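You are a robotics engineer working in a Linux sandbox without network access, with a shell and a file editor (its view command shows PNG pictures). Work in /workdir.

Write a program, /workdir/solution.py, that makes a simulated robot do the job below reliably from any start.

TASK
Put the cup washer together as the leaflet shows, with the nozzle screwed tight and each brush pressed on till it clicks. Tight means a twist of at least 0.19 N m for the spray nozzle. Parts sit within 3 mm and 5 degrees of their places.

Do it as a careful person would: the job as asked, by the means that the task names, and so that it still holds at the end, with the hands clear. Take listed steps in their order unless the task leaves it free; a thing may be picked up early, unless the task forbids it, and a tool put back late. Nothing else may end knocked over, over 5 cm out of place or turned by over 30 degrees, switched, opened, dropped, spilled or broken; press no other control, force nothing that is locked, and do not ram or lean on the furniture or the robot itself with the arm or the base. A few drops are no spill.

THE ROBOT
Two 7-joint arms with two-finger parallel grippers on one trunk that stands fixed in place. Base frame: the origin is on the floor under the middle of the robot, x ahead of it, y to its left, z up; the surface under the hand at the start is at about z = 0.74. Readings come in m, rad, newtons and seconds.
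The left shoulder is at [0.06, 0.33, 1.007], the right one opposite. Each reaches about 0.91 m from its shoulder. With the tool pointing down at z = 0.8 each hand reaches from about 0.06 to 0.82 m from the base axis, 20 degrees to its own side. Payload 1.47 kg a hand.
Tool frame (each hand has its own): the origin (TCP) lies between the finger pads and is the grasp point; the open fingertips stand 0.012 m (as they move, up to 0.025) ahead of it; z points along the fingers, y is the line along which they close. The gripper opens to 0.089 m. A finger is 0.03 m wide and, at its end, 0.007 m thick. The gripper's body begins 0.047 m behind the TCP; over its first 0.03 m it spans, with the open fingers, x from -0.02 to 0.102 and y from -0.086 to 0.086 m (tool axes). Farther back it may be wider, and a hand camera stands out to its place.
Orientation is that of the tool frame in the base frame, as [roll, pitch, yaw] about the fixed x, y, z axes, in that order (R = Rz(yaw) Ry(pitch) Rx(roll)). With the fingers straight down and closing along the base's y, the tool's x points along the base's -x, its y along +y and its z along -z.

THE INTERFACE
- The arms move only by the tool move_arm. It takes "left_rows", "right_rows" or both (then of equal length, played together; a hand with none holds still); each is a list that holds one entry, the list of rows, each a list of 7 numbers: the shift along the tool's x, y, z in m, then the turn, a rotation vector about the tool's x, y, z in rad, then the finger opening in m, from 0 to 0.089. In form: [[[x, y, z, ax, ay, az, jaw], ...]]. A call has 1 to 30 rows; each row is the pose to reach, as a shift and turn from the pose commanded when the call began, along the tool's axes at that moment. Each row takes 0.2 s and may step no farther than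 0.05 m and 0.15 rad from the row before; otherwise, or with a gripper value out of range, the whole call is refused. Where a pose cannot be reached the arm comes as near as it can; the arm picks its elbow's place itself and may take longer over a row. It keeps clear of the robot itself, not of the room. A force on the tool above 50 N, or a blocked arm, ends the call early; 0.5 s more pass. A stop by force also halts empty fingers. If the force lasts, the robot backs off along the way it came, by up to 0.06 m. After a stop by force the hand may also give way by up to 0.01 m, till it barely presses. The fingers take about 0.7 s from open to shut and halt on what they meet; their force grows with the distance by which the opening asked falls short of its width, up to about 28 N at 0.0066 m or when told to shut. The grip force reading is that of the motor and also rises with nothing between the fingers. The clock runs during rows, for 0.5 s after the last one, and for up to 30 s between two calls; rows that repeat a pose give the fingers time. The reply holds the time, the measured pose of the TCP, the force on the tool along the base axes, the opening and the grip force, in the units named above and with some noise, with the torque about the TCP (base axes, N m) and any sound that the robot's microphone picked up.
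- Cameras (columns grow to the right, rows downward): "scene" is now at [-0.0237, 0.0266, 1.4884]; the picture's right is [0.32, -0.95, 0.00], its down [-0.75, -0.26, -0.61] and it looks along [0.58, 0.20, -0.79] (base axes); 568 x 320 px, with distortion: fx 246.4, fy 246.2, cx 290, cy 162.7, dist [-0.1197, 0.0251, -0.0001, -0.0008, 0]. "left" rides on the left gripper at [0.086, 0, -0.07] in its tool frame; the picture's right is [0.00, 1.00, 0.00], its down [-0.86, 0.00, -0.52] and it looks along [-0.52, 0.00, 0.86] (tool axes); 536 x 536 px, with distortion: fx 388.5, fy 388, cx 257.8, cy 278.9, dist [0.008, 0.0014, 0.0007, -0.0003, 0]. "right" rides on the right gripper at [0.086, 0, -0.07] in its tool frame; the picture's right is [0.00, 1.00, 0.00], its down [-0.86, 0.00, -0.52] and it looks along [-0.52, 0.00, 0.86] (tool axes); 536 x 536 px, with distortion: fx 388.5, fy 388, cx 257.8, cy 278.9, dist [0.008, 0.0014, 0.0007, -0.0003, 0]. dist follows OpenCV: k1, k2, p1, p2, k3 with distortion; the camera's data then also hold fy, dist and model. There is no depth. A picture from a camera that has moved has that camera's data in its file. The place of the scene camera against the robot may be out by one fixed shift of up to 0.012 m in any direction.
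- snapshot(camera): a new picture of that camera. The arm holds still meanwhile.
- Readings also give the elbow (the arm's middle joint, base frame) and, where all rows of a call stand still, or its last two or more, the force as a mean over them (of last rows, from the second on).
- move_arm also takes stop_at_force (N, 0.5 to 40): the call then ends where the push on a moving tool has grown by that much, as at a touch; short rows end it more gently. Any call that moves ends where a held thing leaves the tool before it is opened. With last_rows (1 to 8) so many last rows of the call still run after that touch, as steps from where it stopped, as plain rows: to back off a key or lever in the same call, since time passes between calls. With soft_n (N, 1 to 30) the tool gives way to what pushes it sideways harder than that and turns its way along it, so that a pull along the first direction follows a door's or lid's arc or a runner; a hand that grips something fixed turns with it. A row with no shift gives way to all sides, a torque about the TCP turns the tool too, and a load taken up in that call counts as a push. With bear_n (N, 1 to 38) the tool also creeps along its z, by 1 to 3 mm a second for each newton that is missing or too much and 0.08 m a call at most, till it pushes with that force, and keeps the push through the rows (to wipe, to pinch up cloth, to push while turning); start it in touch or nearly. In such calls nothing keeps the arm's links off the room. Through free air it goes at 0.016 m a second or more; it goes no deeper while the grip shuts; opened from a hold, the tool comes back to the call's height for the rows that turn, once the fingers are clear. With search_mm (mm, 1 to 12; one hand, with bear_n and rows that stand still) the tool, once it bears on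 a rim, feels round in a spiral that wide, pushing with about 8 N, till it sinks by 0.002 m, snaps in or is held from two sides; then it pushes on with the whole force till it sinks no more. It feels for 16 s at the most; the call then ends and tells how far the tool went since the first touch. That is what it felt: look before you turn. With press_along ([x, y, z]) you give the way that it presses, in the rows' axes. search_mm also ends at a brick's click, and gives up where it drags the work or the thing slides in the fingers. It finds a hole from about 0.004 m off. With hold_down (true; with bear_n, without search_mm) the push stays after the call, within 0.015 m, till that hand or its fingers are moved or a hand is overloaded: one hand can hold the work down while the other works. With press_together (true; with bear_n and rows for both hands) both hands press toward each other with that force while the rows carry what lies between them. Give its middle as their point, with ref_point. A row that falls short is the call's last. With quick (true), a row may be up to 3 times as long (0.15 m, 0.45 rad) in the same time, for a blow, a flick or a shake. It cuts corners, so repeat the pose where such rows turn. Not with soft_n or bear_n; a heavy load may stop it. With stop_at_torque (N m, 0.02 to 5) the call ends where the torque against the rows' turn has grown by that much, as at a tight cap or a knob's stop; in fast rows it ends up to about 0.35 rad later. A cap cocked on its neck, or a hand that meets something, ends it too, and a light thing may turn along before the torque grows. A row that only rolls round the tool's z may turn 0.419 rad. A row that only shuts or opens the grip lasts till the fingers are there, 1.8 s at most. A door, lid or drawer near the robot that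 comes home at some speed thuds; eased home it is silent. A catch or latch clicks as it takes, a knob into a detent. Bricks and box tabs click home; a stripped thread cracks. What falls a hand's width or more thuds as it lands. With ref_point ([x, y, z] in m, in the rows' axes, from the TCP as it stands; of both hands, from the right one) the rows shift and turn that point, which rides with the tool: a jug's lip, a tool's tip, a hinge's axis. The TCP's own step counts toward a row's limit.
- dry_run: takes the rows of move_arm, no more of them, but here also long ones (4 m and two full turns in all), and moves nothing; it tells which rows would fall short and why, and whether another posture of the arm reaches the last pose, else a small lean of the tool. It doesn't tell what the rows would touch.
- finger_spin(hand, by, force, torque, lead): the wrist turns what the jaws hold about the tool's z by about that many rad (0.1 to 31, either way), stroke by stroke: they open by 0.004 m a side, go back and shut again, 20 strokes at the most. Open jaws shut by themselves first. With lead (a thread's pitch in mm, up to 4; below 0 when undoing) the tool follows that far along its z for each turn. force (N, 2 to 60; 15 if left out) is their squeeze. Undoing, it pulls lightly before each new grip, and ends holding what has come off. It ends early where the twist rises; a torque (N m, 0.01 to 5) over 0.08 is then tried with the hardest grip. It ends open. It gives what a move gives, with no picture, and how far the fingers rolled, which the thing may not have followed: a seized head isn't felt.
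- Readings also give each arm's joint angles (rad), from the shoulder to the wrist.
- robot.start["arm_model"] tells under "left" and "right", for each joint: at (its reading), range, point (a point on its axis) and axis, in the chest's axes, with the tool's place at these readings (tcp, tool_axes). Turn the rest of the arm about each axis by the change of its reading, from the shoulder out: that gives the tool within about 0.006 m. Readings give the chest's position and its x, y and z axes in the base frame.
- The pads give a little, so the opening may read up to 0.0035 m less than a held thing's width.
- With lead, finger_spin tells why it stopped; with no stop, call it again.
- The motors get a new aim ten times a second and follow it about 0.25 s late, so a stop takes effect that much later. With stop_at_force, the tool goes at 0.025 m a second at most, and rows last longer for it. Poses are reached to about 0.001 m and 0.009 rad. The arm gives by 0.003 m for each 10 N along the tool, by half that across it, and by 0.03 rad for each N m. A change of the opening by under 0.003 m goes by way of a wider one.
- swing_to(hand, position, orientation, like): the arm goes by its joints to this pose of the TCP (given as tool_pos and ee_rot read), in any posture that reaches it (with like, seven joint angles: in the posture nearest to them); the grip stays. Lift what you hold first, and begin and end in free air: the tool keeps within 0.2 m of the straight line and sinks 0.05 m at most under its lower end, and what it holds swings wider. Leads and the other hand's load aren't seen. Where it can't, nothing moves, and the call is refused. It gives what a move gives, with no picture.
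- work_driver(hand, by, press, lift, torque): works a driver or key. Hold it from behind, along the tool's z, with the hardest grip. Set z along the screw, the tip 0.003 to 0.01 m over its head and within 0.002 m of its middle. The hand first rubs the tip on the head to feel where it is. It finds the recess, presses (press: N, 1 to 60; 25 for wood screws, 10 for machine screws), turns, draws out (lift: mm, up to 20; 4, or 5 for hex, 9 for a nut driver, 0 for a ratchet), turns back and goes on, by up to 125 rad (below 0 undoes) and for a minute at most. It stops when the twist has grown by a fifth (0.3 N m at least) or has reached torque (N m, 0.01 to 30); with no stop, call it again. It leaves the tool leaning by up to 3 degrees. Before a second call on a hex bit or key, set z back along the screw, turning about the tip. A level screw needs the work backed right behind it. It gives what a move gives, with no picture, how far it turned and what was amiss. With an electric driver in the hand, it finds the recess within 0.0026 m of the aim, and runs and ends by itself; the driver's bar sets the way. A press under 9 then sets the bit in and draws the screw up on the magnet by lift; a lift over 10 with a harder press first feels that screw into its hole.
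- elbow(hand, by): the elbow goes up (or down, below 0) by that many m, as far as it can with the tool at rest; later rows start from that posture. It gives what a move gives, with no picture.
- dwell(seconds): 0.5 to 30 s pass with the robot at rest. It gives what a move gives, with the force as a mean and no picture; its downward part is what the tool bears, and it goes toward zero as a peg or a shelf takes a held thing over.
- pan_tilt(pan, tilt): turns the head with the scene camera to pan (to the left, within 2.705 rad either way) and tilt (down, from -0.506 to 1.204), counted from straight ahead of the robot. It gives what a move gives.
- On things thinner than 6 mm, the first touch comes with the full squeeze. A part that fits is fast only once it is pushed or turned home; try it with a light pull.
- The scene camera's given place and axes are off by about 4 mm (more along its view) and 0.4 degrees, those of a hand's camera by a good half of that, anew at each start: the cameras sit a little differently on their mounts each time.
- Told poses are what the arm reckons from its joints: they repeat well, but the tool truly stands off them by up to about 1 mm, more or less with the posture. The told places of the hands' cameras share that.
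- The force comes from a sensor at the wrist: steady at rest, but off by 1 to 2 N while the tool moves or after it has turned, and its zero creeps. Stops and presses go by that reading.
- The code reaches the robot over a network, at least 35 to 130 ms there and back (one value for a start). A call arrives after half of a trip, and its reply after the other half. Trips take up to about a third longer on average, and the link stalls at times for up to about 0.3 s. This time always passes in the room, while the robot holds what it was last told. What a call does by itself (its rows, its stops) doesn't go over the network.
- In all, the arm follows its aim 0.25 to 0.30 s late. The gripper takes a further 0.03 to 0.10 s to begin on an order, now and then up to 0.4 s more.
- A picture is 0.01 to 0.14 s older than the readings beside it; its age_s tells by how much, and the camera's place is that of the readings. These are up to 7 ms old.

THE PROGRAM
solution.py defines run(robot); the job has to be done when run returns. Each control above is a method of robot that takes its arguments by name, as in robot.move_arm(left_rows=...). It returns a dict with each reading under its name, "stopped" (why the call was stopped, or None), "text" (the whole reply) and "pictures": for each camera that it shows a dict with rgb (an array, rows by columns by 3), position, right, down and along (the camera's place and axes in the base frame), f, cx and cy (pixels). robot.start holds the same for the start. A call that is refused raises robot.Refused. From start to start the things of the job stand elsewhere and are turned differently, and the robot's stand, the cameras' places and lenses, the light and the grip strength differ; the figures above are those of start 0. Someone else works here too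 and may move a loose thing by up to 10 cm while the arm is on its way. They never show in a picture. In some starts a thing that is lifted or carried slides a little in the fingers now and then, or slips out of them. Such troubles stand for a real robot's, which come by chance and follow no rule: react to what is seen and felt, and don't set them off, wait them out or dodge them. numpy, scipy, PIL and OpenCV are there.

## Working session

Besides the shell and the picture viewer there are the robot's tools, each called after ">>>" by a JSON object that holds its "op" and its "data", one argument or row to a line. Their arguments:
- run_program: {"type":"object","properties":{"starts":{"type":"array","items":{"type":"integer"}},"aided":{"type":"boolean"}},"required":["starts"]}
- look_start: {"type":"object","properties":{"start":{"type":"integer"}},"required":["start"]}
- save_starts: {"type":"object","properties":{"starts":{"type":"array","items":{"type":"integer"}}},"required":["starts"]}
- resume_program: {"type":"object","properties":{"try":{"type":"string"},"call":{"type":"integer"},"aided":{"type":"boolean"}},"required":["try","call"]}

Start 0 reads:
time_s: 0.0
left_tool_pos: [0.3605, 0.3483, 1.1049]
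left_ee_rot: [3.14, -0.002, -3.14]
left_force: [0.0, 0.0, 0.0]
left_torque: [0.0, 0.0, 0.0]
left_gripper_width: 0.0888
left_grip_force: 0.1
left_joint angles: [-0.962, -0.756, 0.56, 2.154, 0.374, 1.656, 2.644]
left_elbow: [-0.0138, 0.176, 1.2507]
right_tool_pos: [0.4601, 0.0475, 1.0276]
right_ee_rot: [-3.142, 0.0, 3.142]
right_force: [0.0, 0.0, 0.0]
right_torque: [0.0, 0.0, 0.0]
right_gripper_width: 0.0888
right_grip_force: 0.1
right_joint angles: [0.679, 0.25, 0.089, 1.555, -0.023, 1.337, -2.37]
right_elbow: [0.153, -0.249, 1.278]
chest position: [-0.0002, -0.0, 1.007]
chest axes: [[1.0, 0.0, 0.0], [0.0, 1.0, 0.0], [0.0, 0.0, 1.0]]
head pan, tilt: [0.328, 0.916]
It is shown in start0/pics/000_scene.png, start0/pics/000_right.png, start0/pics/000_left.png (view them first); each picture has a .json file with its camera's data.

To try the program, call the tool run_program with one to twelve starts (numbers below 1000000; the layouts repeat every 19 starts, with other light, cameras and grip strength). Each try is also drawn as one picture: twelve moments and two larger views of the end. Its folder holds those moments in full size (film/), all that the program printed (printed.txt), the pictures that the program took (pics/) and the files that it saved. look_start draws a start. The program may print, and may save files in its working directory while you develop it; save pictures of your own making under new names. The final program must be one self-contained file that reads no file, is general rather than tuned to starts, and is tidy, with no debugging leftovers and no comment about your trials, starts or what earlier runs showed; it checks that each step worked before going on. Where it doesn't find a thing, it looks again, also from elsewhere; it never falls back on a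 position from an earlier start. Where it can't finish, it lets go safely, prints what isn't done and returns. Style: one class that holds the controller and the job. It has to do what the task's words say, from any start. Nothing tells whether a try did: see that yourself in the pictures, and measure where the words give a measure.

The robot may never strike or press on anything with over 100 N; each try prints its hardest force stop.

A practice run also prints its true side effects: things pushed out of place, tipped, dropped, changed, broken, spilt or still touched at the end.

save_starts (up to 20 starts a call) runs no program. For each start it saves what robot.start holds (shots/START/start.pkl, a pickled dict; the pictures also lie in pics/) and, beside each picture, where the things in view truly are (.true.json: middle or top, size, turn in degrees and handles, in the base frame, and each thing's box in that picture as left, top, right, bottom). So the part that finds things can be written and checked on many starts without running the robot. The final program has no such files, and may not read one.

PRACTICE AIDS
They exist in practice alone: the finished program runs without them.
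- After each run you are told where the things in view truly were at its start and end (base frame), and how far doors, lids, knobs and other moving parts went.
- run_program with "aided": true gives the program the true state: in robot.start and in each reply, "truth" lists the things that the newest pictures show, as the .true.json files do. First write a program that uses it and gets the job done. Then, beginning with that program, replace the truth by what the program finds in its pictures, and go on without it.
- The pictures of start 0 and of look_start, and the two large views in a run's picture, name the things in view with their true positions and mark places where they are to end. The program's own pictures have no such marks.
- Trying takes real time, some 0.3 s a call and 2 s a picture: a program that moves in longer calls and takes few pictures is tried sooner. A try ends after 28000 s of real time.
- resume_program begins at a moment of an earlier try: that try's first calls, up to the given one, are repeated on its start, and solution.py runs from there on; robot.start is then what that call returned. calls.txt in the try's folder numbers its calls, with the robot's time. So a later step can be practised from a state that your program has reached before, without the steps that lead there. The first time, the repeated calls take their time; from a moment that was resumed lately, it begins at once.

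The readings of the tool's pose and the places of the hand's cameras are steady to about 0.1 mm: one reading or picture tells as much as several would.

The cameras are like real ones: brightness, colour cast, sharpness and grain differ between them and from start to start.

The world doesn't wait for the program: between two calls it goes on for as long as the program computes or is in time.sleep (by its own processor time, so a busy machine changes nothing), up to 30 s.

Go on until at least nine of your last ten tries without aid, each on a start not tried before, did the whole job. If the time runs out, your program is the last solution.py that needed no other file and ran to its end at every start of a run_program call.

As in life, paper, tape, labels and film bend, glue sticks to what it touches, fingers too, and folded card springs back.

```bash
cd /workdir; ls -laR . | head -50; nproc; free -g; python3 -c "import cv2, numpy, scipy; print(cv2.__version__, numpy.__version__, scipy.__version__)"; pip list 2>/dev/null
```

```text
.:
total 16
drwxr-xr-x  4 agent agent 4096 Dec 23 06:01 .
drwxr-xr-x 22 root  root  4096 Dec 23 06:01 ..
drwxr-xr-x  2 agent agent 4096 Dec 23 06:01 pics
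drwxr-xr-x  3 agent agent 4096 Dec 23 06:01 start0

./pics:
total 8
drwxr-xr-x 2 agent agent 4096 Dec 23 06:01 .
drwxr-xr-x 4 agent agent 4096 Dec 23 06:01 ..

./start0:
total 12
drwxr-xr-x 3 agent agent 4096 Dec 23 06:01 .
drwxr-xr-x 4 agent agent 4096 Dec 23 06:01 ..
drwxr-xr-x 2 agent agent 4096 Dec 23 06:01 pics

./start0/pics:
total 1052
drwxr-xr-x 2 agent agent   4096 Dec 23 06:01 .
drwxr-xr-x 3 agent agent   4096 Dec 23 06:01 ..
-rw-r--r-- 1 agent agent    272 Jan  1  1970 000_left.json
-rw-r--r-- 1 agent agent 324974 Jan  1  1970 000_left.png
-rw-r--r-- 1 agent agent    270 Jan  1  1970 000_right.json
-rw-r--r-- 1 agent agent 462898 Jan  1  1970 000_right.png
-rw-r--r-- 1 agent agent    278 Jan  1  1970 000_scene.json
-rw-r--r-- 1 agent agent 258438 Jan  1  1970 000_scene.png
2
               total        used        free      shared  buff/cache   available
Mem:               3           0           3           0           0           3
Swap:              0           0           0
4.12.0 2.3.5 1.16.1
```

View /workdir/start0/pics/000_scene.png

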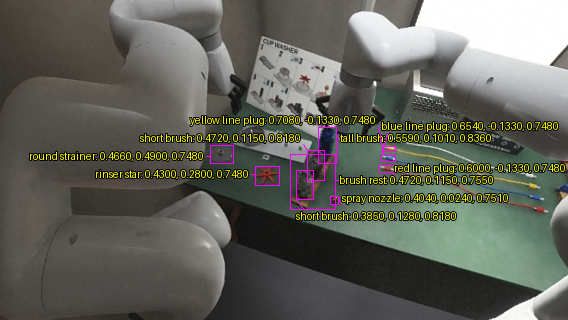

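View /workdir/start0/pics/000_right.png

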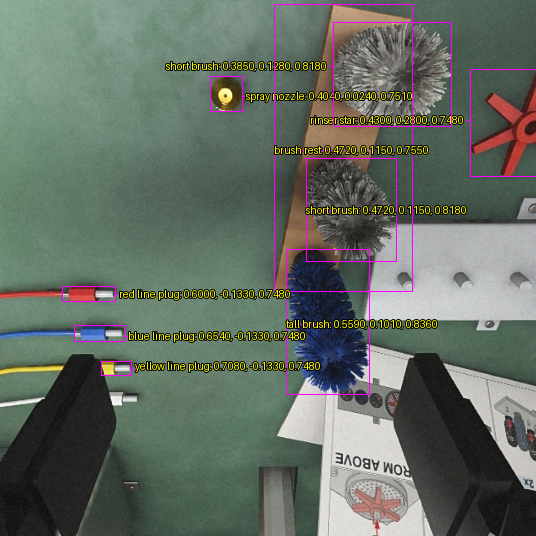

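View /workdir/start0/pics/000_left.png

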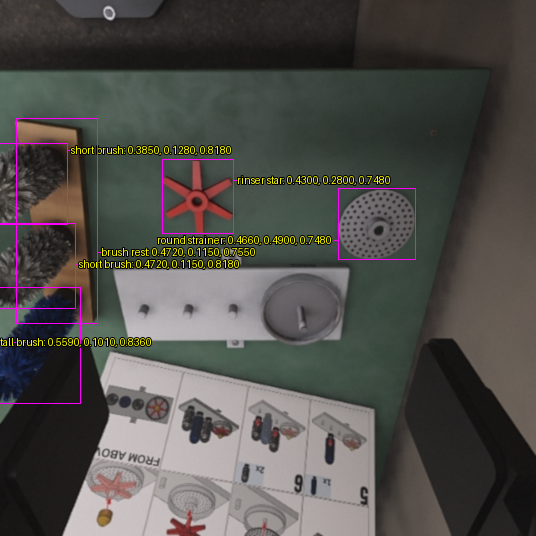

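>>> {"op": "save_starts", "data": {
  "starts": [0,1,2,3,4,5,6,7,8,9,10,11,12,13,14,15,16,17,18]
}}

```text
shots/0: start.pkl, pics/000_scene.true.json, pics/000_right.true.json, pics/000_left.true.json
shots/1: start.pkl, pics/000_scene.true.json, pics/000_right.true.json, pics/000_left.true.json
shots/2: start.pkl, pics/000_scene.true.json, pics/000_right.true.json, pics/000_left.true.json
shots/3: start.pkl, pics/000_scene.true.json, pics/000_right.true.json, pics/000_left.true.json
shots/4: start.pkl, pics/000_scene.true.json, pics/000_right.true.json, pics/000_left.true.json
shots/5: start.pkl, pics/000_scene.true.json, pics/000_right.true.json, pics/000_left.true.json
shots/6: start.pkl, pics/000_scene.true.json, pics/000_right.true.json, pics/000_left.true.json
shots/7: start.pkl, pics/000_scene.true.json, pics/000_right.true.json, pics/000_left.true.json
shots/8: start.pkl, pics/000_scene.true.json, pics/000_right.true.json, pics/000_left.true.json
shots/9: start.pkl, pics/000_scene.true.json, pics/000_right.true.json, pics/000_left.true.json
shots/10: start.pkl, pics/000_scene.true.json, pics/000_right.true.json, pics/000_left.true.json
shots/11: start.pkl, pics/000_scene.true.json, pics/000_right.true.json, pics/000_left.true.json
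shots/12: start.pkl, pics/000_scene.true.json, pics/000_right.true.json, pics/000_left.true.json
shots/13: start.pkl, pics/000_scene.true.json, pics/000_right.true.json, pics/000_left.true.json
shots/14: start.pkl, pics/000_scene.true.json, pics/000_right.true.json, pics/000_left.true.json
shots/15: start.pkl, pics/000_scene.true.json, pics/000_right.true.json, pics/000_left.true.json
shots/16: start.pkl, pics/000_scene.true.json, pics/000_right.true.json, pics/000_left.true.json
shots/17: start.pkl, pics/000_scene.true.json, pics/000_right.true.json, pics/000_left.true.json
shots/18: start.pkl, pics/000_scene.true.json, pics/000_right.true.json, pics/000_left.true.json
```

```bash
cd /workdir; cat start0/pics/*.json; ls -R shots | head -40; cat shots/0/pics/*.true.json
```

```text
{"position": [0.2748, 0.3477, 1.1753], "right": [-0.0022, 1.0, 0.0028], "down": [0.8567, 0.0004, 0.5158], "along": [0.5158, 0.0035, -0.8566], "f": 388.5, "cx": 257.8, "cy": 278.9, "fy": 388.0, "dist": [0.008, 0.0014, 0.0007, -0.0003, 0], "model": "radial", "age_s": 0.032}{"position": [0.3744, 0.046, 1.0979], "right": [-0.0003, 1.0, 0.0018], "down": [0.856, -0.0006, 0.5169], "along": [0.5169, 0.0016, -0.856], "f": 388.5, "cx": 257.8, "cy": 278.9, "fy": 388.0, "dist": [0.008, 0.0014, 0.0007, -0.0003, 0], "model": "radial", "age_s": 0.033}{"position": [-0.0237, 0.0266, 1.4884], "right": [0.3228, -0.9465, 0.0], "down": [-0.7506, -0.256, -0.6091], "along": [0.5765, 0.1966, -0.7931], "f": 246.4, "cx": 290.0, "cy": 162.7, "fy": 246.2, "dist": [-0.1197, 0.0251, -0.0001, -0.0008, 0], "model": "radial", "age_s": 0.041}shots:
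0
1
10
11
12
13
14
15
16
17
18
2
3
4
5
6
7
8
9

shots/0:
pics
start.pkl

shots/0/pics:
000_left.json
000_left.png
000_left.true.json
000_right.json
000_right.png
000_right.true.json
000_scene.json
000_scene.png
000_scene.true.json

shots/1:
pics
start.pkl

{"time_s": 0.0, "things": [{"name": "round strainer", "centre": [0.466, 0.49, 0.748], "size": [0.091, 0.091, 0.016], "yaw": -27.0, "tilt": 0, "foot_top_z": [0.74, 0.756], "box": [338, 188, 415, 259]}, {"name": "rinser star", "centre": [0.43, 0.28, 0.748], "size": [0.086, 0.078, 0.016], "yaw": -62.0, "tilt": 0, "foot_top_z": [0.74, 0.756], "box": [162, 159, 233, 233]}, {"name": "spray nozzle", "centre": [0.404, 0.024, 0.751], "size": [0.025, 0.024, 0.022], "yaw": -69.0, "tilt": 0, "foot_top_z": [0.74, 0.762]}, {"name": "short brush", "centre": [0.385, 0.128, 0.818], "size": [0.049, 0.049, 0.125], "yaw": 81.0, "tilt": 0, "foot_top_z": [0.756, 0.881], "box": [-23, 143, 67, 224]}, {"name": "tall brush", "centre": [0.559, 0.101, 0.836], "size": [0.049, 0.049, 0.16], "yaw": 81.0, "tilt": 0, "foot_top_z": [0.756, 0.916], "box": [-22, 287, 80, 403]}, {"name": "short brush", "centre": [0.472, 0.115, 0.818], "size": [0.049, 0.049, 0.125], "yaw": 81.0, "tilt": 0, "foot_top_z": [0.756, 0.881], "box": [-20, 223, 75, 308]}, {"name": "brush rest", "centre": [0.472, 0.115, 0.755], "size": [0.06, 0.25, 0.03], "yaw": -99.0, "tilt": 0, "foot_top_z": [0.74, 0.77], "box": [16, 118, 97, 323]}, {"name": "red line plug", "centre": [0.6, -0.133, 0.748], "size": [0.016, 0.016, 0.053], "yaw": -18.0, "tilt": 90, "foot_top_z": [0.74, 0.756]}, {"name": "blue line plug", "centre": [0.654, -0.133, 0.748], "size": [0.016, 0.016, 0.053], "yaw": -18.0, "tilt": 90, "foot_top_z": [0.74, 0.756]}, {"name": "yellow line plug", "centre": [0.708, -0.133, 0.748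], "size": [0.016, 0.016, 0.053], "yaw": -18.0, "tilt": 90, "foot_top_z": [0.74, 0.756]}]}{"time_s": 0.0, "things": [{"name": "round strainer", "centre": [0.466, 0.49, 0.748], "size": [0.091, 0.091, 0.016], "yaw": -27.0, "tilt": 0, "foot_top_z": [0.74, 0.756]}, {"name": "rinser star", "centre": [0.43, 0.28, 0.748], "size": [0.086, 0.078, 0.016], "yaw": -62.0, "tilt": 0, "foot_top_z": [0.74, 0.756], "box": [470, 69, 539, 176]}, {"name": "spray nozzle", "centre": [0.404, 0.024, 0.751], "size": [0.025, 0.024, 0.022], "yaw": -69.0, "tilt": 0, "foot_top_z": [0.74, 0.762], "box": [210, 76, 242, 111]}, {"name": "short brush", "centre": [0.385, 0.128, 0.818], "size": [0.049, 0.049, 0.125], "yaw": 81.0, "tilt": 0, "foot_top_z": [0.756, 0.881], "box": [333, 22, 451, 126]}, {"name": "tall brush", "centre": [0.559, 0.101, 0.836], "size": [0.049, 0.049, 0.16], "yaw": 81.0, "tilt": 0, "foot_top_z": [0.756, 0.916], "box": [286, 249, 369, 394]}, {"name": "short brush", "centre": [0.472, 0.115, 0.818], "size": [0.049, 0.049, 0.125], "yaw": 81.0, "tilt": 0, "foot_top_z": [0.756, 0.881], "box": [306, 158, 396, 261]}, {"name": "brush rest", "centre": [0.472, 0.115, 0.755], "size": [0.06, 0.25, 0.03], "yaw": -99.0, "tilt": 0, "foot_top_z": [0.74, 0.77], "box": [274, 4, 412, 291]}, {"name": "red line plug", "centre": [0.6, -0.133, 0.748], "size": [0.016, 0.016, 0.053], "yaw": -18.0, "tilt": 90, "foot_top_z": [0.74, 0.756], "box": [62, 286, 115, 301]}, {"name": "blue line plug", "centre": [0.654, -0.133, 0.748], "size": [0.016, 0.016, 0.053], "yaw": -18.0, "tilt": 90, "foot_top_z": [0.74, 0.756], "box": [74, 325, 124, 341]}, {"name": "yellow line plug", "centre": [0.708, -0.133, 0.748], "size": [0.016, 0.016, 0.053], "yaw": -18.0, "tilt": 90, "foot_top_z": [0.74, 0.756], "box": [101, 361, 131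, 375]}]}{"time_s": 0.0, "things": [{"name": "round strainer", "centre": [0.466, 0.49, 0.748], "size": [0.091, 0.091, 0.016], "yaw": -27.0, "tilt": 0, "foot_top_z": [0.74, 0.756], "box": [210, 145, 233, 163]}, {"name": "rinser star", "centre": [0.43, 0.28, 0.748], "size": [0.086, 0.078, 0.016], "yaw": -62.0, "tilt": 0, "foot_top_z": [0.74, 0.756], "box": [255, 166, 279, 185]}, {"name": "spray nozzle", "centre": [0.404, 0.024, 0.751], "size": [0.025, 0.024, 0.022], "yaw": -69.0, "tilt": 0, "foot_top_z": [0.74, 0.762], "box": [330, 196, 338, 204]}, {"name": "short brush", "centre": [0.385, 0.128, 0.818], "size": [0.049, 0.049, 0.125], "yaw": 81.0, "tilt": 0, "foot_top_z": [0.756, 0.881], "box": [296, 170, 313, 199]}, {"name": "tall brush", "centre": [0.559, 0.101, 0.836], "size": [0.049, 0.049, 0.16], "yaw": 81.0, "tilt": 0, "foot_top_z": [0.756, 0.916], "box": [318, 127, 336, 163]}, {"name": "short brush", "centre": [0.472, 0.115, 0.818], "size": [0.049, 0.049, 0.125], "yaw": 81.0, "tilt": 0, "foot_top_z": [0.756, 0.881], "box": [307, 150, 324, 180]}, {"name": "brush rest", "centre": [0.472, 0.115, 0.755], "size": [0.06, 0.25, 0.03], "yaw": -99.0, "tilt": 0, "foot_top_z": [0.74, 0.77], "box": [290, 154, 335, 209]}, {"name": "red line plug", "centre": [0.6, -0.133, 0.748], "size": [0.016, 0.016, 0.053], "yaw": -18.0, "tilt": 90, "foot_top_z": [0.74, 0.756], "box": [379, 165, 394, 172]}, {"name": "blue line plug", "centre": [0.654, -0.133, 0.748], "size": [0.016, 0.016, 0.053], "yaw": -18.0, "tilt": 90, "foot_top_z": [0.74, 0.756], "box": [381, 155, 395, 161]}, {"name": "yellow line plug", "centre": [0.708, -0.133, 0.748], "size": [0.016, 0.016, 0.053], "yaw": -18.0, "tilt": 90, "foot_top_z": [0.74, 0.756], "box": [382, 146, 395, 151]}]}
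```

```bash
cd /workdir; mkdir -p tmp; cat > tmp/mont.py <<'E'
import cv2, numpy as np, sys
def mont(files, cols, out, scale=1.0, labels=None):
    ims=[cv2.imread(f) if isinstance(f,str) else f for f in files]
    ims=[cv2.resize(i,None,fx=scale,fy=scale,interpolation=cv2.INTER_AREA if scale<1 else cv2.INTER_CUBIC) for i in ims]
    h=max(i.shape[0] for i in ims); w=max(i.shape[1] for i in ims)
    rows=(len(ims)+cols-1)//cols
    M=np.zeros((rows*h,cols*w,3),np.uint8)
    for k,i in enumerate(ims):
        i=i.copy()
        if labels: cv2.putText(i,str(labels[k]),(3,14),0,0.5,(0,255,255),1)
        M[k//cols*h:k//cols*h+i.shape[0],k%cols*w:k%cols*w+i.shape[1]]=i
    cv2.imwrite(out,M)
E
python3 - <<'E'
import sys; sys.path.insert(0,'tmp')
from mont import *
import pickle, json
mont([f'shots/{i}/pics/000_scene.png' for i in range(12)],3,'tmp/a.png',1,list(range(12)))
d=pickle.load(open('shots/0/start.pkl','rb'))
for k,v in d.items():
    if k!='pictures': print(k, v)
print({k:(v if k!='rgb' else v.shape) for k,v in d['pictures']['left'].items()})
for i in range(19):
    d=pickle.load(open(f'shots/{i}/start.pkl','rb'))
    th={}
    for c in ['scene','left','right']:
        for t in json.load(open(f'shots/{i}/pics/000_{c}.true.json'))['things']:
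            th[(t['name'],tuple(t['centre']))]=t
    print(i,d['left_tool_pos'],d['right_tool_pos'],d.get('head pan, tilt'), d['chest position'])
    for k,t in th.items():
        if 'plug' not in k[0]: print('    ',t['name'],t['centre'],t['size'],t['yaw'],t['tilt'])
E
```

```text
stopped None
text time_s: 0.0
left_tool_pos: [0.3605, 0.3483, 1.1049]
left_ee_rot: [3.14, -0.002, -3.14]
left_force: [0.0, 0.0, 0.0]
left_torque: [0.0, 0.0, 0.0]
left_gripper_width: 0.0888
left_grip_force: 0.1
left_joint angles: [-0.962, -0.756, 0.56, 2.154, 0.374, 1.656, 2.644]
left_elbow: [-0.0138, 0.176, 1.2507]
right_tool_pos: [0.4601, 0.0475, 1.0276]
right_ee_rot: [-3.142, 0.0, 3.142]
right_force: [0.0, 0.0, 0.0]
right_torque: [0.0, 0.0, 0.0]
right_gripper_width: 0.0888
right_grip_force: 0.1
right_joint angles: [0.679, 0.25, 0.089, 1.555, -0.023, 1.337, -2.37]
right_elbow: [0.153, -0.249, 1.278]
chest position: [-0.0002, -0.0, 1.007]
chest axes: [[1.0, 0.0, 0.0], [0.0, 1.0, 0.0], [0.0, 0.0, 1.0]]
head pan, tilt: [0.328, 0.916]
time_s 0.0
left_tool_pos [0.3605, 0.3483, 1.1049]
left_ee_rot [3.14, -0.002, -3.14]
left_force [0.0, 0.0, 0.0]
left_torque [0.0, 0.0, 0.0]
left_gripper_width 0.0888
left_grip_force 0.1
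left_joint angles [-0.962, -0.756, 0.56, 2.154, 0.374, 1.656, 2.644]
left_elbow [-0.0138, 0.176, 1.2507]
right_tool_pos [0.4601, 0.0475, 1.0276]
right_ee_rot [-3.142, 0.0, 3.142]
right_force [0.0, 0.0, 0.0]
right_torque [0.0, 0.0, 0.0]
right_gripper_width 0.0888
right_grip_force 0.1
right_joint angles [0.679, 0.25, 0.089, 1.555, -0.023, 1.337, -2.37]
right_elbow [0.153, -0.249, 1.278]
chest position [-0.0002, -0.0, 1.007]
chest axes [[1.0, 0.0, 0.0], [0.0, 1.0, 0.0], [0.0, 0.0, 1.0]]
head pan, tilt [0.328, 0.916]
arm_model {'left': {'at': [-0.96255, -0.75643, 0.56077, 2.15321, 0.37333, 1.65649, 2.6433], 'range': [[-3.05433, 3.05433], [-2.02458, 2.05949], [-3.05433, 3.05433], [-0.05236, 3.15905], [-3.05433, 3.05433], [-1.65806, 3.10669], [-3.05433, 3.05433]], 'point': [[0.06, 0.33, 0.0], [0.06, 0.33, 0.0], [-0.0549, 0.165, 0.2131], [-0.0135, 0.1756, 0.2436], [0.2941, 0.3114, 0.3447], [0.2941, 0.3114, 0.3447], [0.3607, 0.3481, 0.2477]], 'axis': [[0.0, 0.0, -1.0], [-0.8206, 0.5714, 0.0], [0.3922, 0.5632, -0.7273], [-0.4739, 0.8014, 0.365], [-0.8742, -0.4781, -0.0854], [-0.48, 0.8773, 0.0018], [0.001, -0.0015, 1.0]], 'slides': [False, False, False, False, False, False, False], 'tcp': [0.3605, 0.3483, 0.0979], 'tool_axes': [[-1.0, -0.0024, 0.001], [-0.0024, 1.0, 0.0015], [-0.001, 0.0015, -1.0]]}, 'right': {'at': [0.67911, 0.24888, 0.08971, 1.55596, -0.02217, 1.33745, -2.37103], 'range': [[-3.05433, 3.05433], [-2.02458, 2.05949], [-3.05433, 3.05433], [-0.05236, 3.15905], [-3.05433, 3.05433], [-1.65806, 3.10669], [-3.05433, 3.05433]], 'point': [[0.06, -0.33, 0.0], [0.06, -0.33, 0.0], [0.1162, -0.2847, 0.284], [0.1526, -0.2492, 0.2711], [0.4056, -0.0057, 0.2674], [0.4056, -0.0057, 0.2674], [0.4601, 0.0473, 0.1704]], 'axis': [[0.0, 0.0, 1.0], [-0.6281, 0.7781, 0.0], [0.1917, 0.1547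, 0.9692], [-0.6931, 0.7205, 0.0221], [0.6977, 0.6782, -0.2309], [-0.697, 0.7171, 0.0004], [0.0, 0.0006, -1.0]], 'slides': [False, False, False, False, False, False, False], 'tcp': [0.4601, 0.0474, 0.0206], 'tool_axes': [[-1.0, -0.0006, 0.0], [-0.0006, 1.0, 0.0006], [0.0, 0.0006, -1.0]]}}
{'position': array([0.2748, 0.3477, 1.1753]), 'right': array([-0.0022,  1.    ,  0.0028]), 'down': array([8.567e-01, 4.000e-04, 5.158e-01]), 'along': array([ 0.5158,  0.0035, -0.8566]), 'f': 388.5, 'cx': 257.8, 'cy': 278.9, 'fy': 388.0, 'dist': array([ 0.008 ,  0.0014,  0.0007, -0.0003,  0.    ]), 'model': 'radial', 'age_s': 0.032, 'rgb': (536, 536, 3)}
0 [0.3605, 0.3483, 1.1049] [0.4601, 0.0475, 1.0276] [0.328, 0.916] [-0.0002, -0.0, 1.007]
     round strainer [0.466, 0.49, 0.748] [0.091, 0.091, 0.016] -27.0 0
     rinser star [0.43, 0.28, 0.748] [0.086, 0.078, 0.016] -62.0 0
     spray nozzle [0.404, 0.024, 0.751] [0.025, 0.024, 0.022] -69.0 0
     short brush [0.385, 0.128, 0.818] [0.049, 0.049, 0.125] 81.0 0
     tall brush [0.559, 0.101, 0.836] [0.049, 0.049, 0.16] 81.0 0
     short brush [0.472, 0.115, 0.818] [0.049, 0.049, 0.125] 81.0 0
     brush rest [0.472, 0.115, 0.755] [0.06, 0.25, 0.03] -99.0 0
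1 [0.2925, 0.3592, 1.0814] [0.4601, 0.0438, 1.0244] [0.326, 0.977] [-0.0001, -0.0, 1.007]
     round strainer [0.32, 0.387, 0.748] [0.091, 0.091, 0.016] -104.0 0
     rinser star [0.362, 0.165, 0.748] [0.086, 0.078, 0.016] 48.0 0
     spray nozzle [0.435, 0.387, 0.751] [0.025, 0.024, 0.022] 95.0 0
     short brush [0.433, 0.014, 0.818] [0.049, 0.049, 0.125] 57.0 0
     tall brush [0.581, -0.082, 0.836] [0.049, 0.049, 0.16] 57.0 0
     short brush [0.507, -0.034, 0.818] [0.049, 0.049, 0.125] 57.0 0
     brush rest [0.507, -0.034, 0.755] [0.06, 0.25, 0.03] -123.0 0
     cup washer leaflet [0.801, 0.247, 0.873] [0.42, 0.193, 0.265] -90.0 0
2 [0.423, 0.5112, 1.0713] [0.3911, 0.0263, 1.0895] [0.679, 1.005] [-0.0, -0.0, 1.0071]
     round strainer [0.401, 0.47, 0.748] [0.091, 0.091, 0.016] 135.0 0
     rinser star [0.385, 0.245, 0.748] [0.086, 0.078, 0.016] 115.0 0
     spray nozzle [0.526, -0.019, 0.751] [0.025, 0.024, 0.022] 153.0 0
     short brush [0.436, 0.124, 0.818] [0.049, 0.049, 0.125] 78.0 0
     tall brush [0.608, 0.086, 0.836] [0.049, 0.049, 0.16] 78.0 0
     short brush [0.522, 0.105, 0.818] [0.049, 0.049, 0.125] 78.0 0
     brush rest [0.522, 0.105, 0.755] [0.06, 0.25, 0.03] -102.0 0
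3 [0.3932, 0.4301, 1.1042] [0.4609, 0.0349, 1.0309] [0.379, 0.864] [0.0002, -0.0, 1.007]
     round strainer [0.535, 0.443, 0.748] [0.091, 0.091, 0.016] 99.0 0
     rinser star [0.516, 0.294, 0.748] [0.086, 0.078, 0.016] -66.0 0
     spray nozzle [0.439, 0.46, 0.751] [0.025, 0.024, 0.022] 133.0 0
     short brush [0.583, 0.025, 0.818] [0.049, 0.049, 0.125] 69.0 0
     tall brush [0.747, -0.039, 0.836] [0.049, 0.049, 0.16] 69.0 0
     short brush [0.665, -0.007, 0.818] [0.049, 0.049, 0.125] 69.0 0
     brush rest [0.665, -0.007, 0.755] [0.06, 0.25, 0.03] -111.0 0
4 [0.4045, 0.3426, 1.0762] [0.3808, -0.0914, 1.0582] [0.325, 0.923] [-0.0001, -0.0001, 1.0067]
     round strainer [0.519, 0.304, 0.748] [0.091, 0.091, 0.016] -73.0 0
     rinser star [0.494, 0.147, 0.748] [0.086, 0.078, 0.016] 5.0 0
     spray nozzle [0.578, 0.116, 0.751] [0.025, 0.024, 0.022] 20.0 0
     short brush [0.477, -0.063, 0.818] [0.049, 0.049, 0.125] 101.0 0
     tall brush [0.649, -0.029, 0.836] [0.049, 0.049, 0.16] 101.0 0
     short brush [0.563, -0.046, 0.818] [0.049, 0.049, 0.125] 101.0 0
     brush rest [0.563, -0.046, 0.755] [0.06, 0.25, 0.03] -79.0 0
5 [0.419, 0.2663, 1.0298] [0.3824, -0.0841, 1.0819] [0.222, 0.911] [0.0, 0.0001, 1.0069]
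     round strainer [0.348, 0.4, 0.748] [0.091, 0.091, 0.016] 38.0 0
     rinser star [0.401, 0.263, 0.748] [0.086, 0.078, 0.016] -6.0 0
     spray nozzle [0.65, -0.12, 0.751] [0.025, 0.024, 0.022] -45.0 0
     short brush [0.471, 0.004, 0.818] [0.049, 0.049, 0.125] 94.0 0
     tall brush [0.646, 0.015, 0.836] [0.049, 0.049, 0.16] 94.0 0
     short brush [0.559, 0.009, 0.818] [0.049, 0.049, 0.125] 94.0 0
     brush rest [0.559, 0.009, 0.755] [0.06, 0.25, 0.03] -86.0 0
     cup washer leaflet [0.814, 0.191, 0.873] [0.42, 0.193, 0.265] -94.0 0
6 [0.3519, 0.4903, 1.1119] [0.5104, 0.0184, 1.0104] [0.454, 0.906] [-0.0001, 0.0001, 1.0071]
     round strainer [0.423, 0.481, 0.748] [0.091, 0.091, 0.016] 73.0 0
     rinser star [0.519, 0.255, 0.748] [0.086, 0.078, 0.016] -5.0 0
     spray nozzle [0.419, 0.253, 0.751] [0.025, 0.024, 0.022] 69.0 0
     short brush [0.429, 0.074, 0.818] [0.049, 0.049, 0.125] 95.0 0
     tall brush [0.604, 0.088, 0.836] [0.049, 0.049, 0.16] 95.0 0
     short brush [0.516, 0.081, 0.818] [0.049, 0.049, 0.125] 95.0 0
     brush rest [0.516, 0.081, 0.755] [0.06, 0.25, 0.03] -85.0 0
7 [0.4461, 0.4506, 1.0042] [0.4616, 0.0262, 1.082] [0.278, 0.857] [-0.0001, 0.0001, 1.0071]
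     round strainer [0.459, 0.38, 0.748] [0.091, 0.091, 0.016] 106.0 0
     rinser star [0.501, 0.201, 0.748] [0.086, 0.078, 0.016] 3.0 0
     spray nozzle [0.408, 0.23, 0.751] [0.025, 0.024, 0.022] 123.0 0
     short brush [0.531, -0.01, 0.818] [0.049, 0.049, 0.125] 110.0 0
     tall brush [0.697, 0.049, 0.836] [0.049, 0.049, 0.16] 110.0 0
     short brush [0.614, 0.02, 0.818] [0.049, 0.049, 0.125] 110.0 0
     brush rest [0.614, 0.02, 0.755] [0.06, 0.25, 0.03] -70.0 0
8 [0.4339, 0.3946, 1.0601] [0.3898, -0.0406, 1.0604] [0.548, 0.86] [0.0002, -0.0, 1.0068]
     round strainer [0.455, 0.487, 0.748] [0.091, 0.091, 0.016] 27.0 0
     rinser star [0.457, 0.296, 0.748] [0.086, 0.078, 0.016] -96.0 0
     spray nozzle [0.579, -0.057, 0.751] [0.025, 0.024, 0.022] 40.0 0
     short brush [0.483, 0.125, 0.818] [0.049, 0.049, 0.125] 78.0 0
     tall brush [0.655, 0.088, 0.836] [0.049, 0.049, 0.16] 78.0 0
     short brush [0.569, 0.106, 0.818] [0.049, 0.049, 0.125] 78.0 0
     brush rest [0.569, 0.106, 0.755] [0.06, 0.25, 0.03] -102.0 0
9 [0.3863, 0.368, 1.0735] [0.4627, -0.0044, 1.0553] [0.204, 0.923] [-0.0001, 0.0, 1.0069]
     round strainer [0.423, 0.431, 0.748] [0.091, 0.091, 0.016] 143.0 0
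     rinser star [0.433, 0.288, 0.748] [0.086, 0.078, 0.016] -82.0 0
     spray nozzle [0.351, 0.112, 0.751] [0.025, 0.024, 0.022] 167.0 0
     short brush [0.428, 0.028, 0.818] [0.049, 0.049, 0.125] 65.0 0
     tall brush [0.588, -0.046, 0.836] [0.049, 0.049, 0.16] 65.0 0
     short brush [0.508, -0.009, 0.818] [0.049, 0.049, 0.125] 65.0 0
     brush rest [0.508, -0.009, 0.755] [0.06, 0.25, 0.03] -115.0 0
10 [0.4962, 0.4061, 1.0112] [0.4609, -0.0487, 1.0287] [0.627, 1.101] [-0.0001, -0.0001, 1.0071]
     round strainer [0.474, 0.403, 0.748] [0.091, 0.091, 0.016] -56.0 0
     rinser star [0.443, 0.203, 0.748] [0.086, 0.078, 0.016] -36.0 0
     spray nozzle [0.689, 0.011, 0.751] [0.025, 0.024, 0.022] 34.0 0
     short brush [0.41, 0.011, 0.818] [0.049, 0.049, 0.125] 90.0 0
     tall brush [0.586, 0.011, 0.836] [0.049, 0.049, 0.16] 90.0 0
     short brush [0.498, 0.011, 0.818] [0.049, 0.049, 0.125] 90.0 0
     brush rest [0.498, 0.011, 0.755] [0.06, 0.25, 0.03] -90.0 0
11 [0.465, 0.4407, 1.0343] [0.4621, -0.0201, 1.1098] [0.225, 0.833] [-0.0002, 0.0001, 1.0069]
     round strainer [0.515, 0.404, 0.748] [0.091, 0.091, 0.016] -22.0 0
     rinser star [0.485, 0.267, 0.748] [0.086, 0.078, 0.016] 67.0 0
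     spray nozzle [0.657, 0.065, 0.751] [0.025, 0.024, 0.022] 24.0 0
     short brush [0.568, -0.032, 0.818] [0.049, 0.049, 0.125] 95.0 0
     tall brush [0.743, -0.016, 0.836] [0.049, 0.049, 0.16] 95.0 0
     short brush [0.655, -0.024, 0.818] [0.049, 0.049, 0.125] 95.0 0
     brush rest [0.655, -0.024, 0.755] [0.06, 0.25, 0.03] -85.0 0
12 [0.3894, 0.3437, 1.0907] [0.4616, 0.0341, 1.0061] [0.438, 0.948] [-0.0, -0.0, 1.0071]
     round strainer [0.387, 0.377, 0.748] [0.091, 0.091, 0.016] 65.0 0
     rinser star [0.455, 0.213, 0.748] [0.086, 0.078, 0.016] -25.0 0
     spray nozzle [0.367, 0.173, 0.751] [0.025, 0.024, 0.022] -92.0 0
     short brush [0.426, 0.076, 0.818] [0.049, 0.049, 0.125] 76.0 0
     tall brush [0.597, 0.034, 0.836] [0.049, 0.049, 0.16] 76.0 0
     short brush [0.511, 0.055, 0.818] [0.049, 0.049, 0.125] 76.0 0
     brush rest [0.511, 0.055, 0.755] [0.06, 0.25, 0.03] -104.0 0
     cup washer leaflet [0.79, 0.282, 0.873] [0.42, 0.193, 0.265] -99.0 0
13 [0.4479, 0.4583, 1.042] [0.3881, 0.0517, 1.0499] [0.354, 0.901] [0.0001, 0.0, 1.0069]
     round strainer [0.456, 0.526, 0.748] [0.091, 0.091, 0.016] 45.0 0
     rinser star [0.467, 0.299, 0.748] [0.086, 0.078, 0.016] -57.0 0
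     spray nozzle [0.543, 0.203, 0.751] [0.025, 0.024, 0.022] -99.0 0
     short brush [0.41, 0.078, 0.818] [0.049, 0.049, 0.125] 79.0 0
     tall brush [0.583, 0.045, 0.836] [0.049, 0.049, 0.16] 79.0 0
     short brush [0.497, 0.061, 0.818] [0.049, 0.049, 0.125] 79.0 0
     brush rest [0.497, 0.061, 0.755] [0.06, 0.25, 0.03] -101.0 0
14 [0.3745, 0.3812, 1.066] [0.4255, -0.4943, 1.101] [0.342, 0.874] [0.0, 0.0001, 1.007]
     round strainer [0.481, 0.41, 0.748] [0.091, 0.091, 0.016] -113.0 0
     rinser star [0.45, 0.209, 0.748] [0.086, 0.078, 0.016] 60.0 0
     spray nozzle [0.571, 0.19, 0.751] [0.025, 0.024, 0.022] -154.0 0
     short brush [0.55, 0.007, 0.818] [0.049, 0.049, 0.125] 76.0 0
     tall brush [0.721, -0.035, 0.836] [0.049, 0.049, 0.16] 76.0 0
     short brush [0.635, -0.014, 0.818] [0.049, 0.049, 0.125] 76.0 0
15 [0.3775, 0.3773, 1.0826] [0.4233, -0.4989, 1.0327] [0.218, 0.894] [0.0001, -0.0001, 1.007]
     round strainer [0.462, 0.385, 0.748] [0.091, 0.091, 0.016] 111.0 0
     rinser star [0.5, 0.209, 0.748] [0.086, 0.078, 0.016] 30.0 0
     spray nozzle [0.398, 0.156, 0.751] [0.025, 0.024, 0.022] -165.0 0
     short brush [0.475, 0.015, 0.818] [0.049, 0.049, 0.125] 63.0 0
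     tall brush [0.632, -0.066, 0.836] [0.049, 0.049, 0.16] 63.0 0
     short brush [0.553, -0.026, 0.818] [0.049, 0.049, 0.125] 63.0 0
16 [0.4084, 0.4486, 1.0472] [0.4485, -0.4286, 1.0722] [0.37, 0.796] [0.0001, 0.0002, 1.0071]
     round strainer [0.531, 0.532, 0.748] [0.091, 0.091, 0.016] 2.0 0
     rinser star [0.506, 0.331, 0.748] [0.086, 0.078, 0.016] 76.0 0
     spray nozzle [0.451, 0.492, 0.751] [0.025, 0.024, 0.022] 88.0 0
     short brush [0.579, 0.056, 0.818] [0.049, 0.049, 0.125] 102.0 0
     tall brush [0.751, 0.094, 0.836] [0.049, 0.049, 0.16] 102.0 0
     short brush [0.665, 0.075, 0.818] [0.049, 0.049, 0.125] 102.0 0
17 [0.479, 0.4538, 1.021] [0.4625, 0.0047, 1.0667] [0.445, 0.951] [0.0, -0.0001, 1.0071]
     round strainer [0.45, 0.415, 0.748] [0.091, 0.091, 0.016] 16.0 0
     rinser star [0.492, 0.281, 0.748] [0.086, 0.078, 0.016] 126.0 0
     spray nozzle [0.401, 0.166, 0.751] [0.025, 0.024, 0.022] 48.0 0
     short brush [0.439, 0.043, 0.818] [0.049, 0.049, 0.125] 83.0 0
     tall brush [0.614, 0.023, 0.836] [0.049, 0.049, 0.16] 83.0 0
     short brush [0.526, 0.033, 0.818] [0.049, 0.049, 0.125] 83.0 0
     brush rest [0.526, 0.033, 0.755] [0.06, 0.25, 0.03] -97.0 0
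     cup washer leaflet [0.834, 0.267, 0.873] [0.42, 0.193, 0.265] -87.0 0
18 [0.3605, 0.3478, 1.1036] [0.4624, -0.0057, 1.0719] [0.415, 0.979] [0.0, 0.0001, 1.007]
     round strainer [0.379, 0.456, 0.748] [0.091, 0.091, 0.016] -76.0 0
     rinser star [0.344, 0.285, 0.748] [0.086, 0.078, 0.016] 131.0 0
     spray nozzle [0.334, 0.164, 0.751] [0.025, 0.024, 0.022] 151.0 0
     short brush [0.375, 0.048, 0.818] [0.049, 0.049, 0.125] 64.0 0
     tall brush [0.533, -0.03, 0.836] [0.049, 0.049, 0.16] 64.0 0
     short brush [0.454, 0.009, 0.818] [0.049, 0.049, 0.125] 64.0 0
     brush rest [0.454, 0.009, 0.755] [0.06, 0.25, 0.03] -116.0 0
```

View /workdir/tmp/a.png

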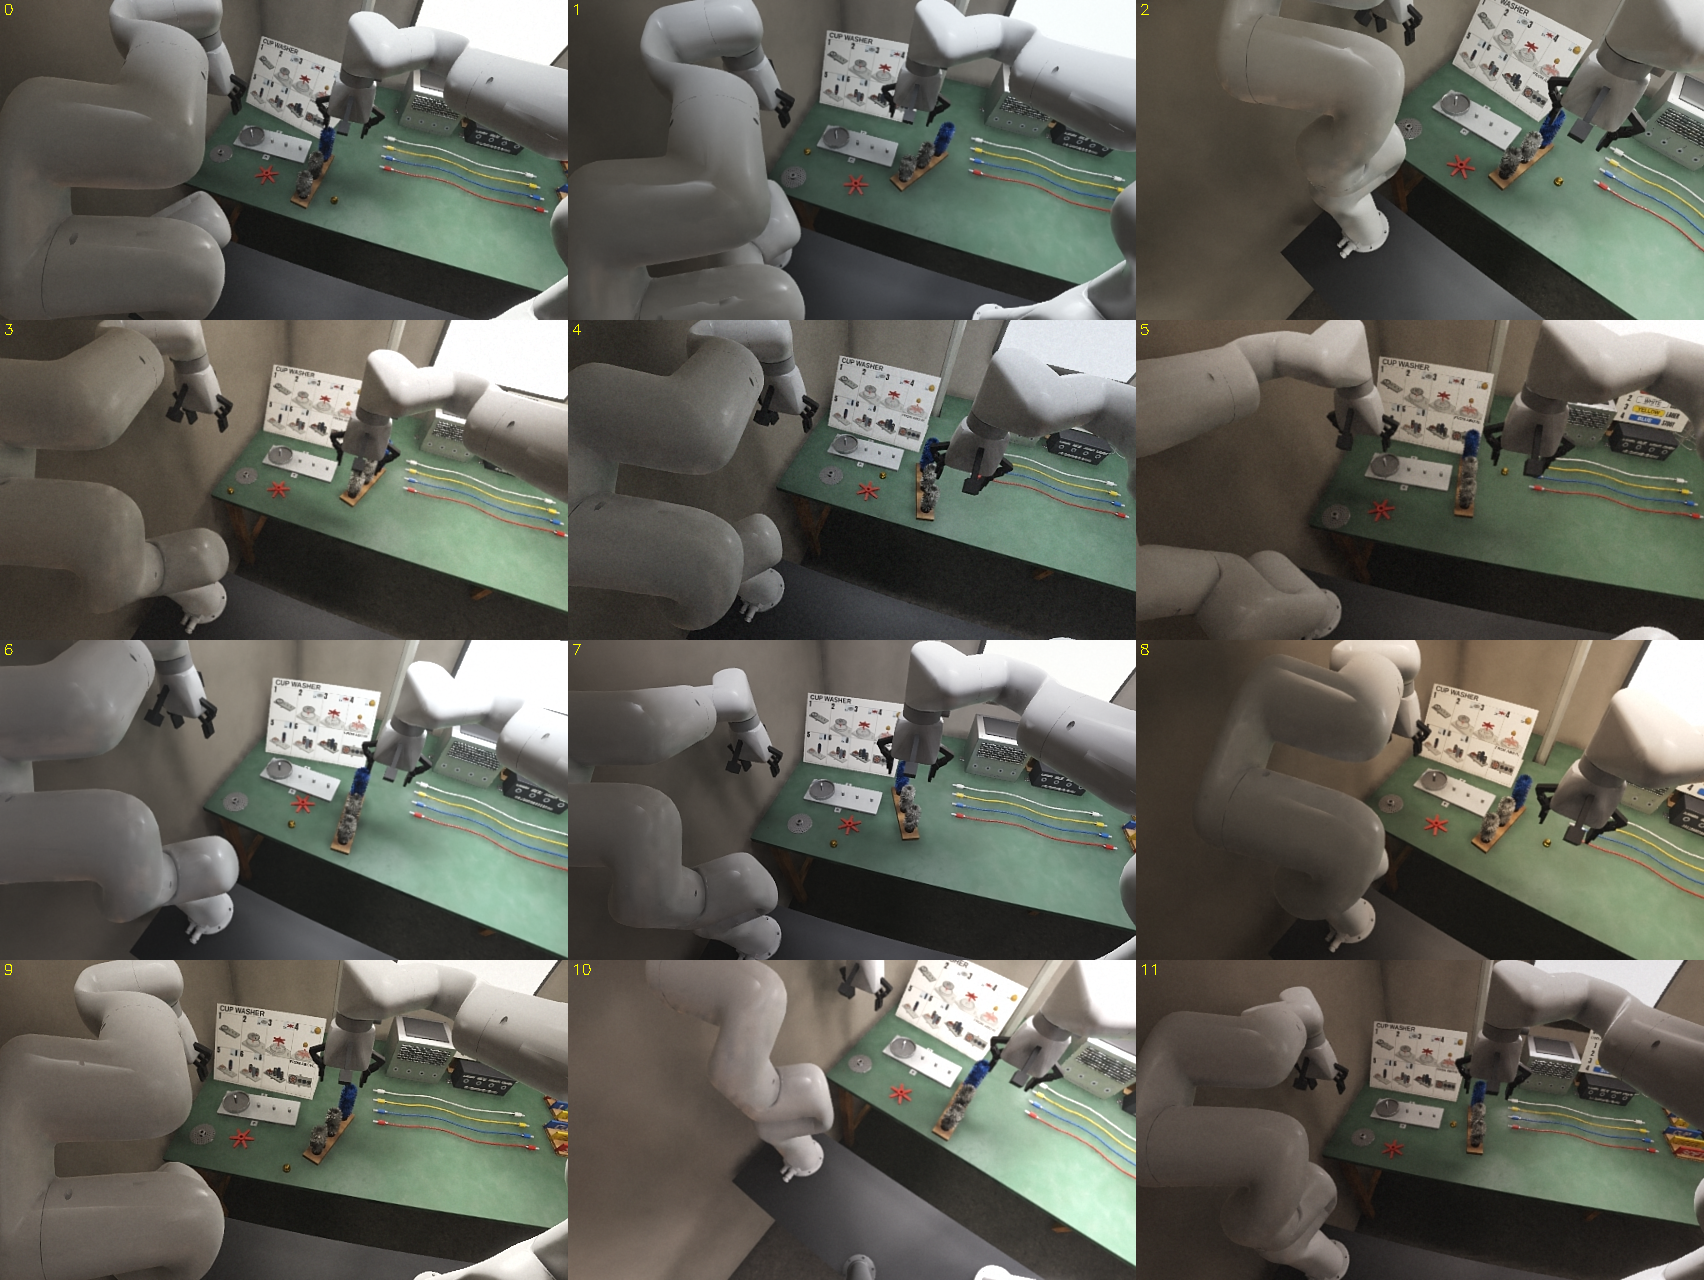

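>>> {"op": "look_start", "data": {
  "start": 1
}}

```text
time_s: 0.0
left_tool_pos: [0.2925, 0.3592, 1.0814]
left_ee_rot: [3.138, 0.002, 3.133]
left_force: [0.0, 0.0, 0.0]
left_torque: [0.0, 0.0, 0.0]
left_gripper_width: 0.0888
left_grip_force: 0.0
left_joint angles: [-0.906, -0.972, 0.424, 2.361, 0.347, 1.698, 2.524]
left_elbow: [-0.056, 0.147, 1.2111]
right_tool_pos: [0.4601, 0.0438, 1.0244]
right_ee_rot: [3.141, -0.002, -3.141]
right_force: [0.0, 0.0, 0.0]
right_torque: [0.0, 0.0, 0.0]
right_gripper_width: 0.0888
right_grip_force: 0.0
right_joint angles: [0.654, 0.241, 0.112, 1.574, -0.026, 1.328, -2.372]
right_elbow: [0.1519, -0.252, 1.2788]
chest position: [-0.0001, -0.0, 1.007]
chest axes: [[1.0, 0.0, 0.0], [0.0, 1.0, 0.0], [0.0, 0.0, 1.0]]
head pan, tilt: [0.326, 0.977]
pictures: runs/002_start1/pics/000_scene.png, runs/002_start1/pics/000_right.png, runs/002_start1/pics/000_left.png
```

```bash
cd /workdir; python3 - <<'E'
import sys; sys.path.insert(0,'tmp')
from mont import *
mont([f'shots/{i}/pics/000_left.png' for i in range(12)],4,'tmp/a.png',0.9,list(range(12)))
mont([f'runs/002_start1/pics/000_{c}.png' for c in ['scene','left','right']],3,'tmp/b.png',1)
E
ls runs/002_start1/*
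```

```text
000_left.json
000_left.png
000_right.json
000_right.png
000_scene.json
000_scene.png
```

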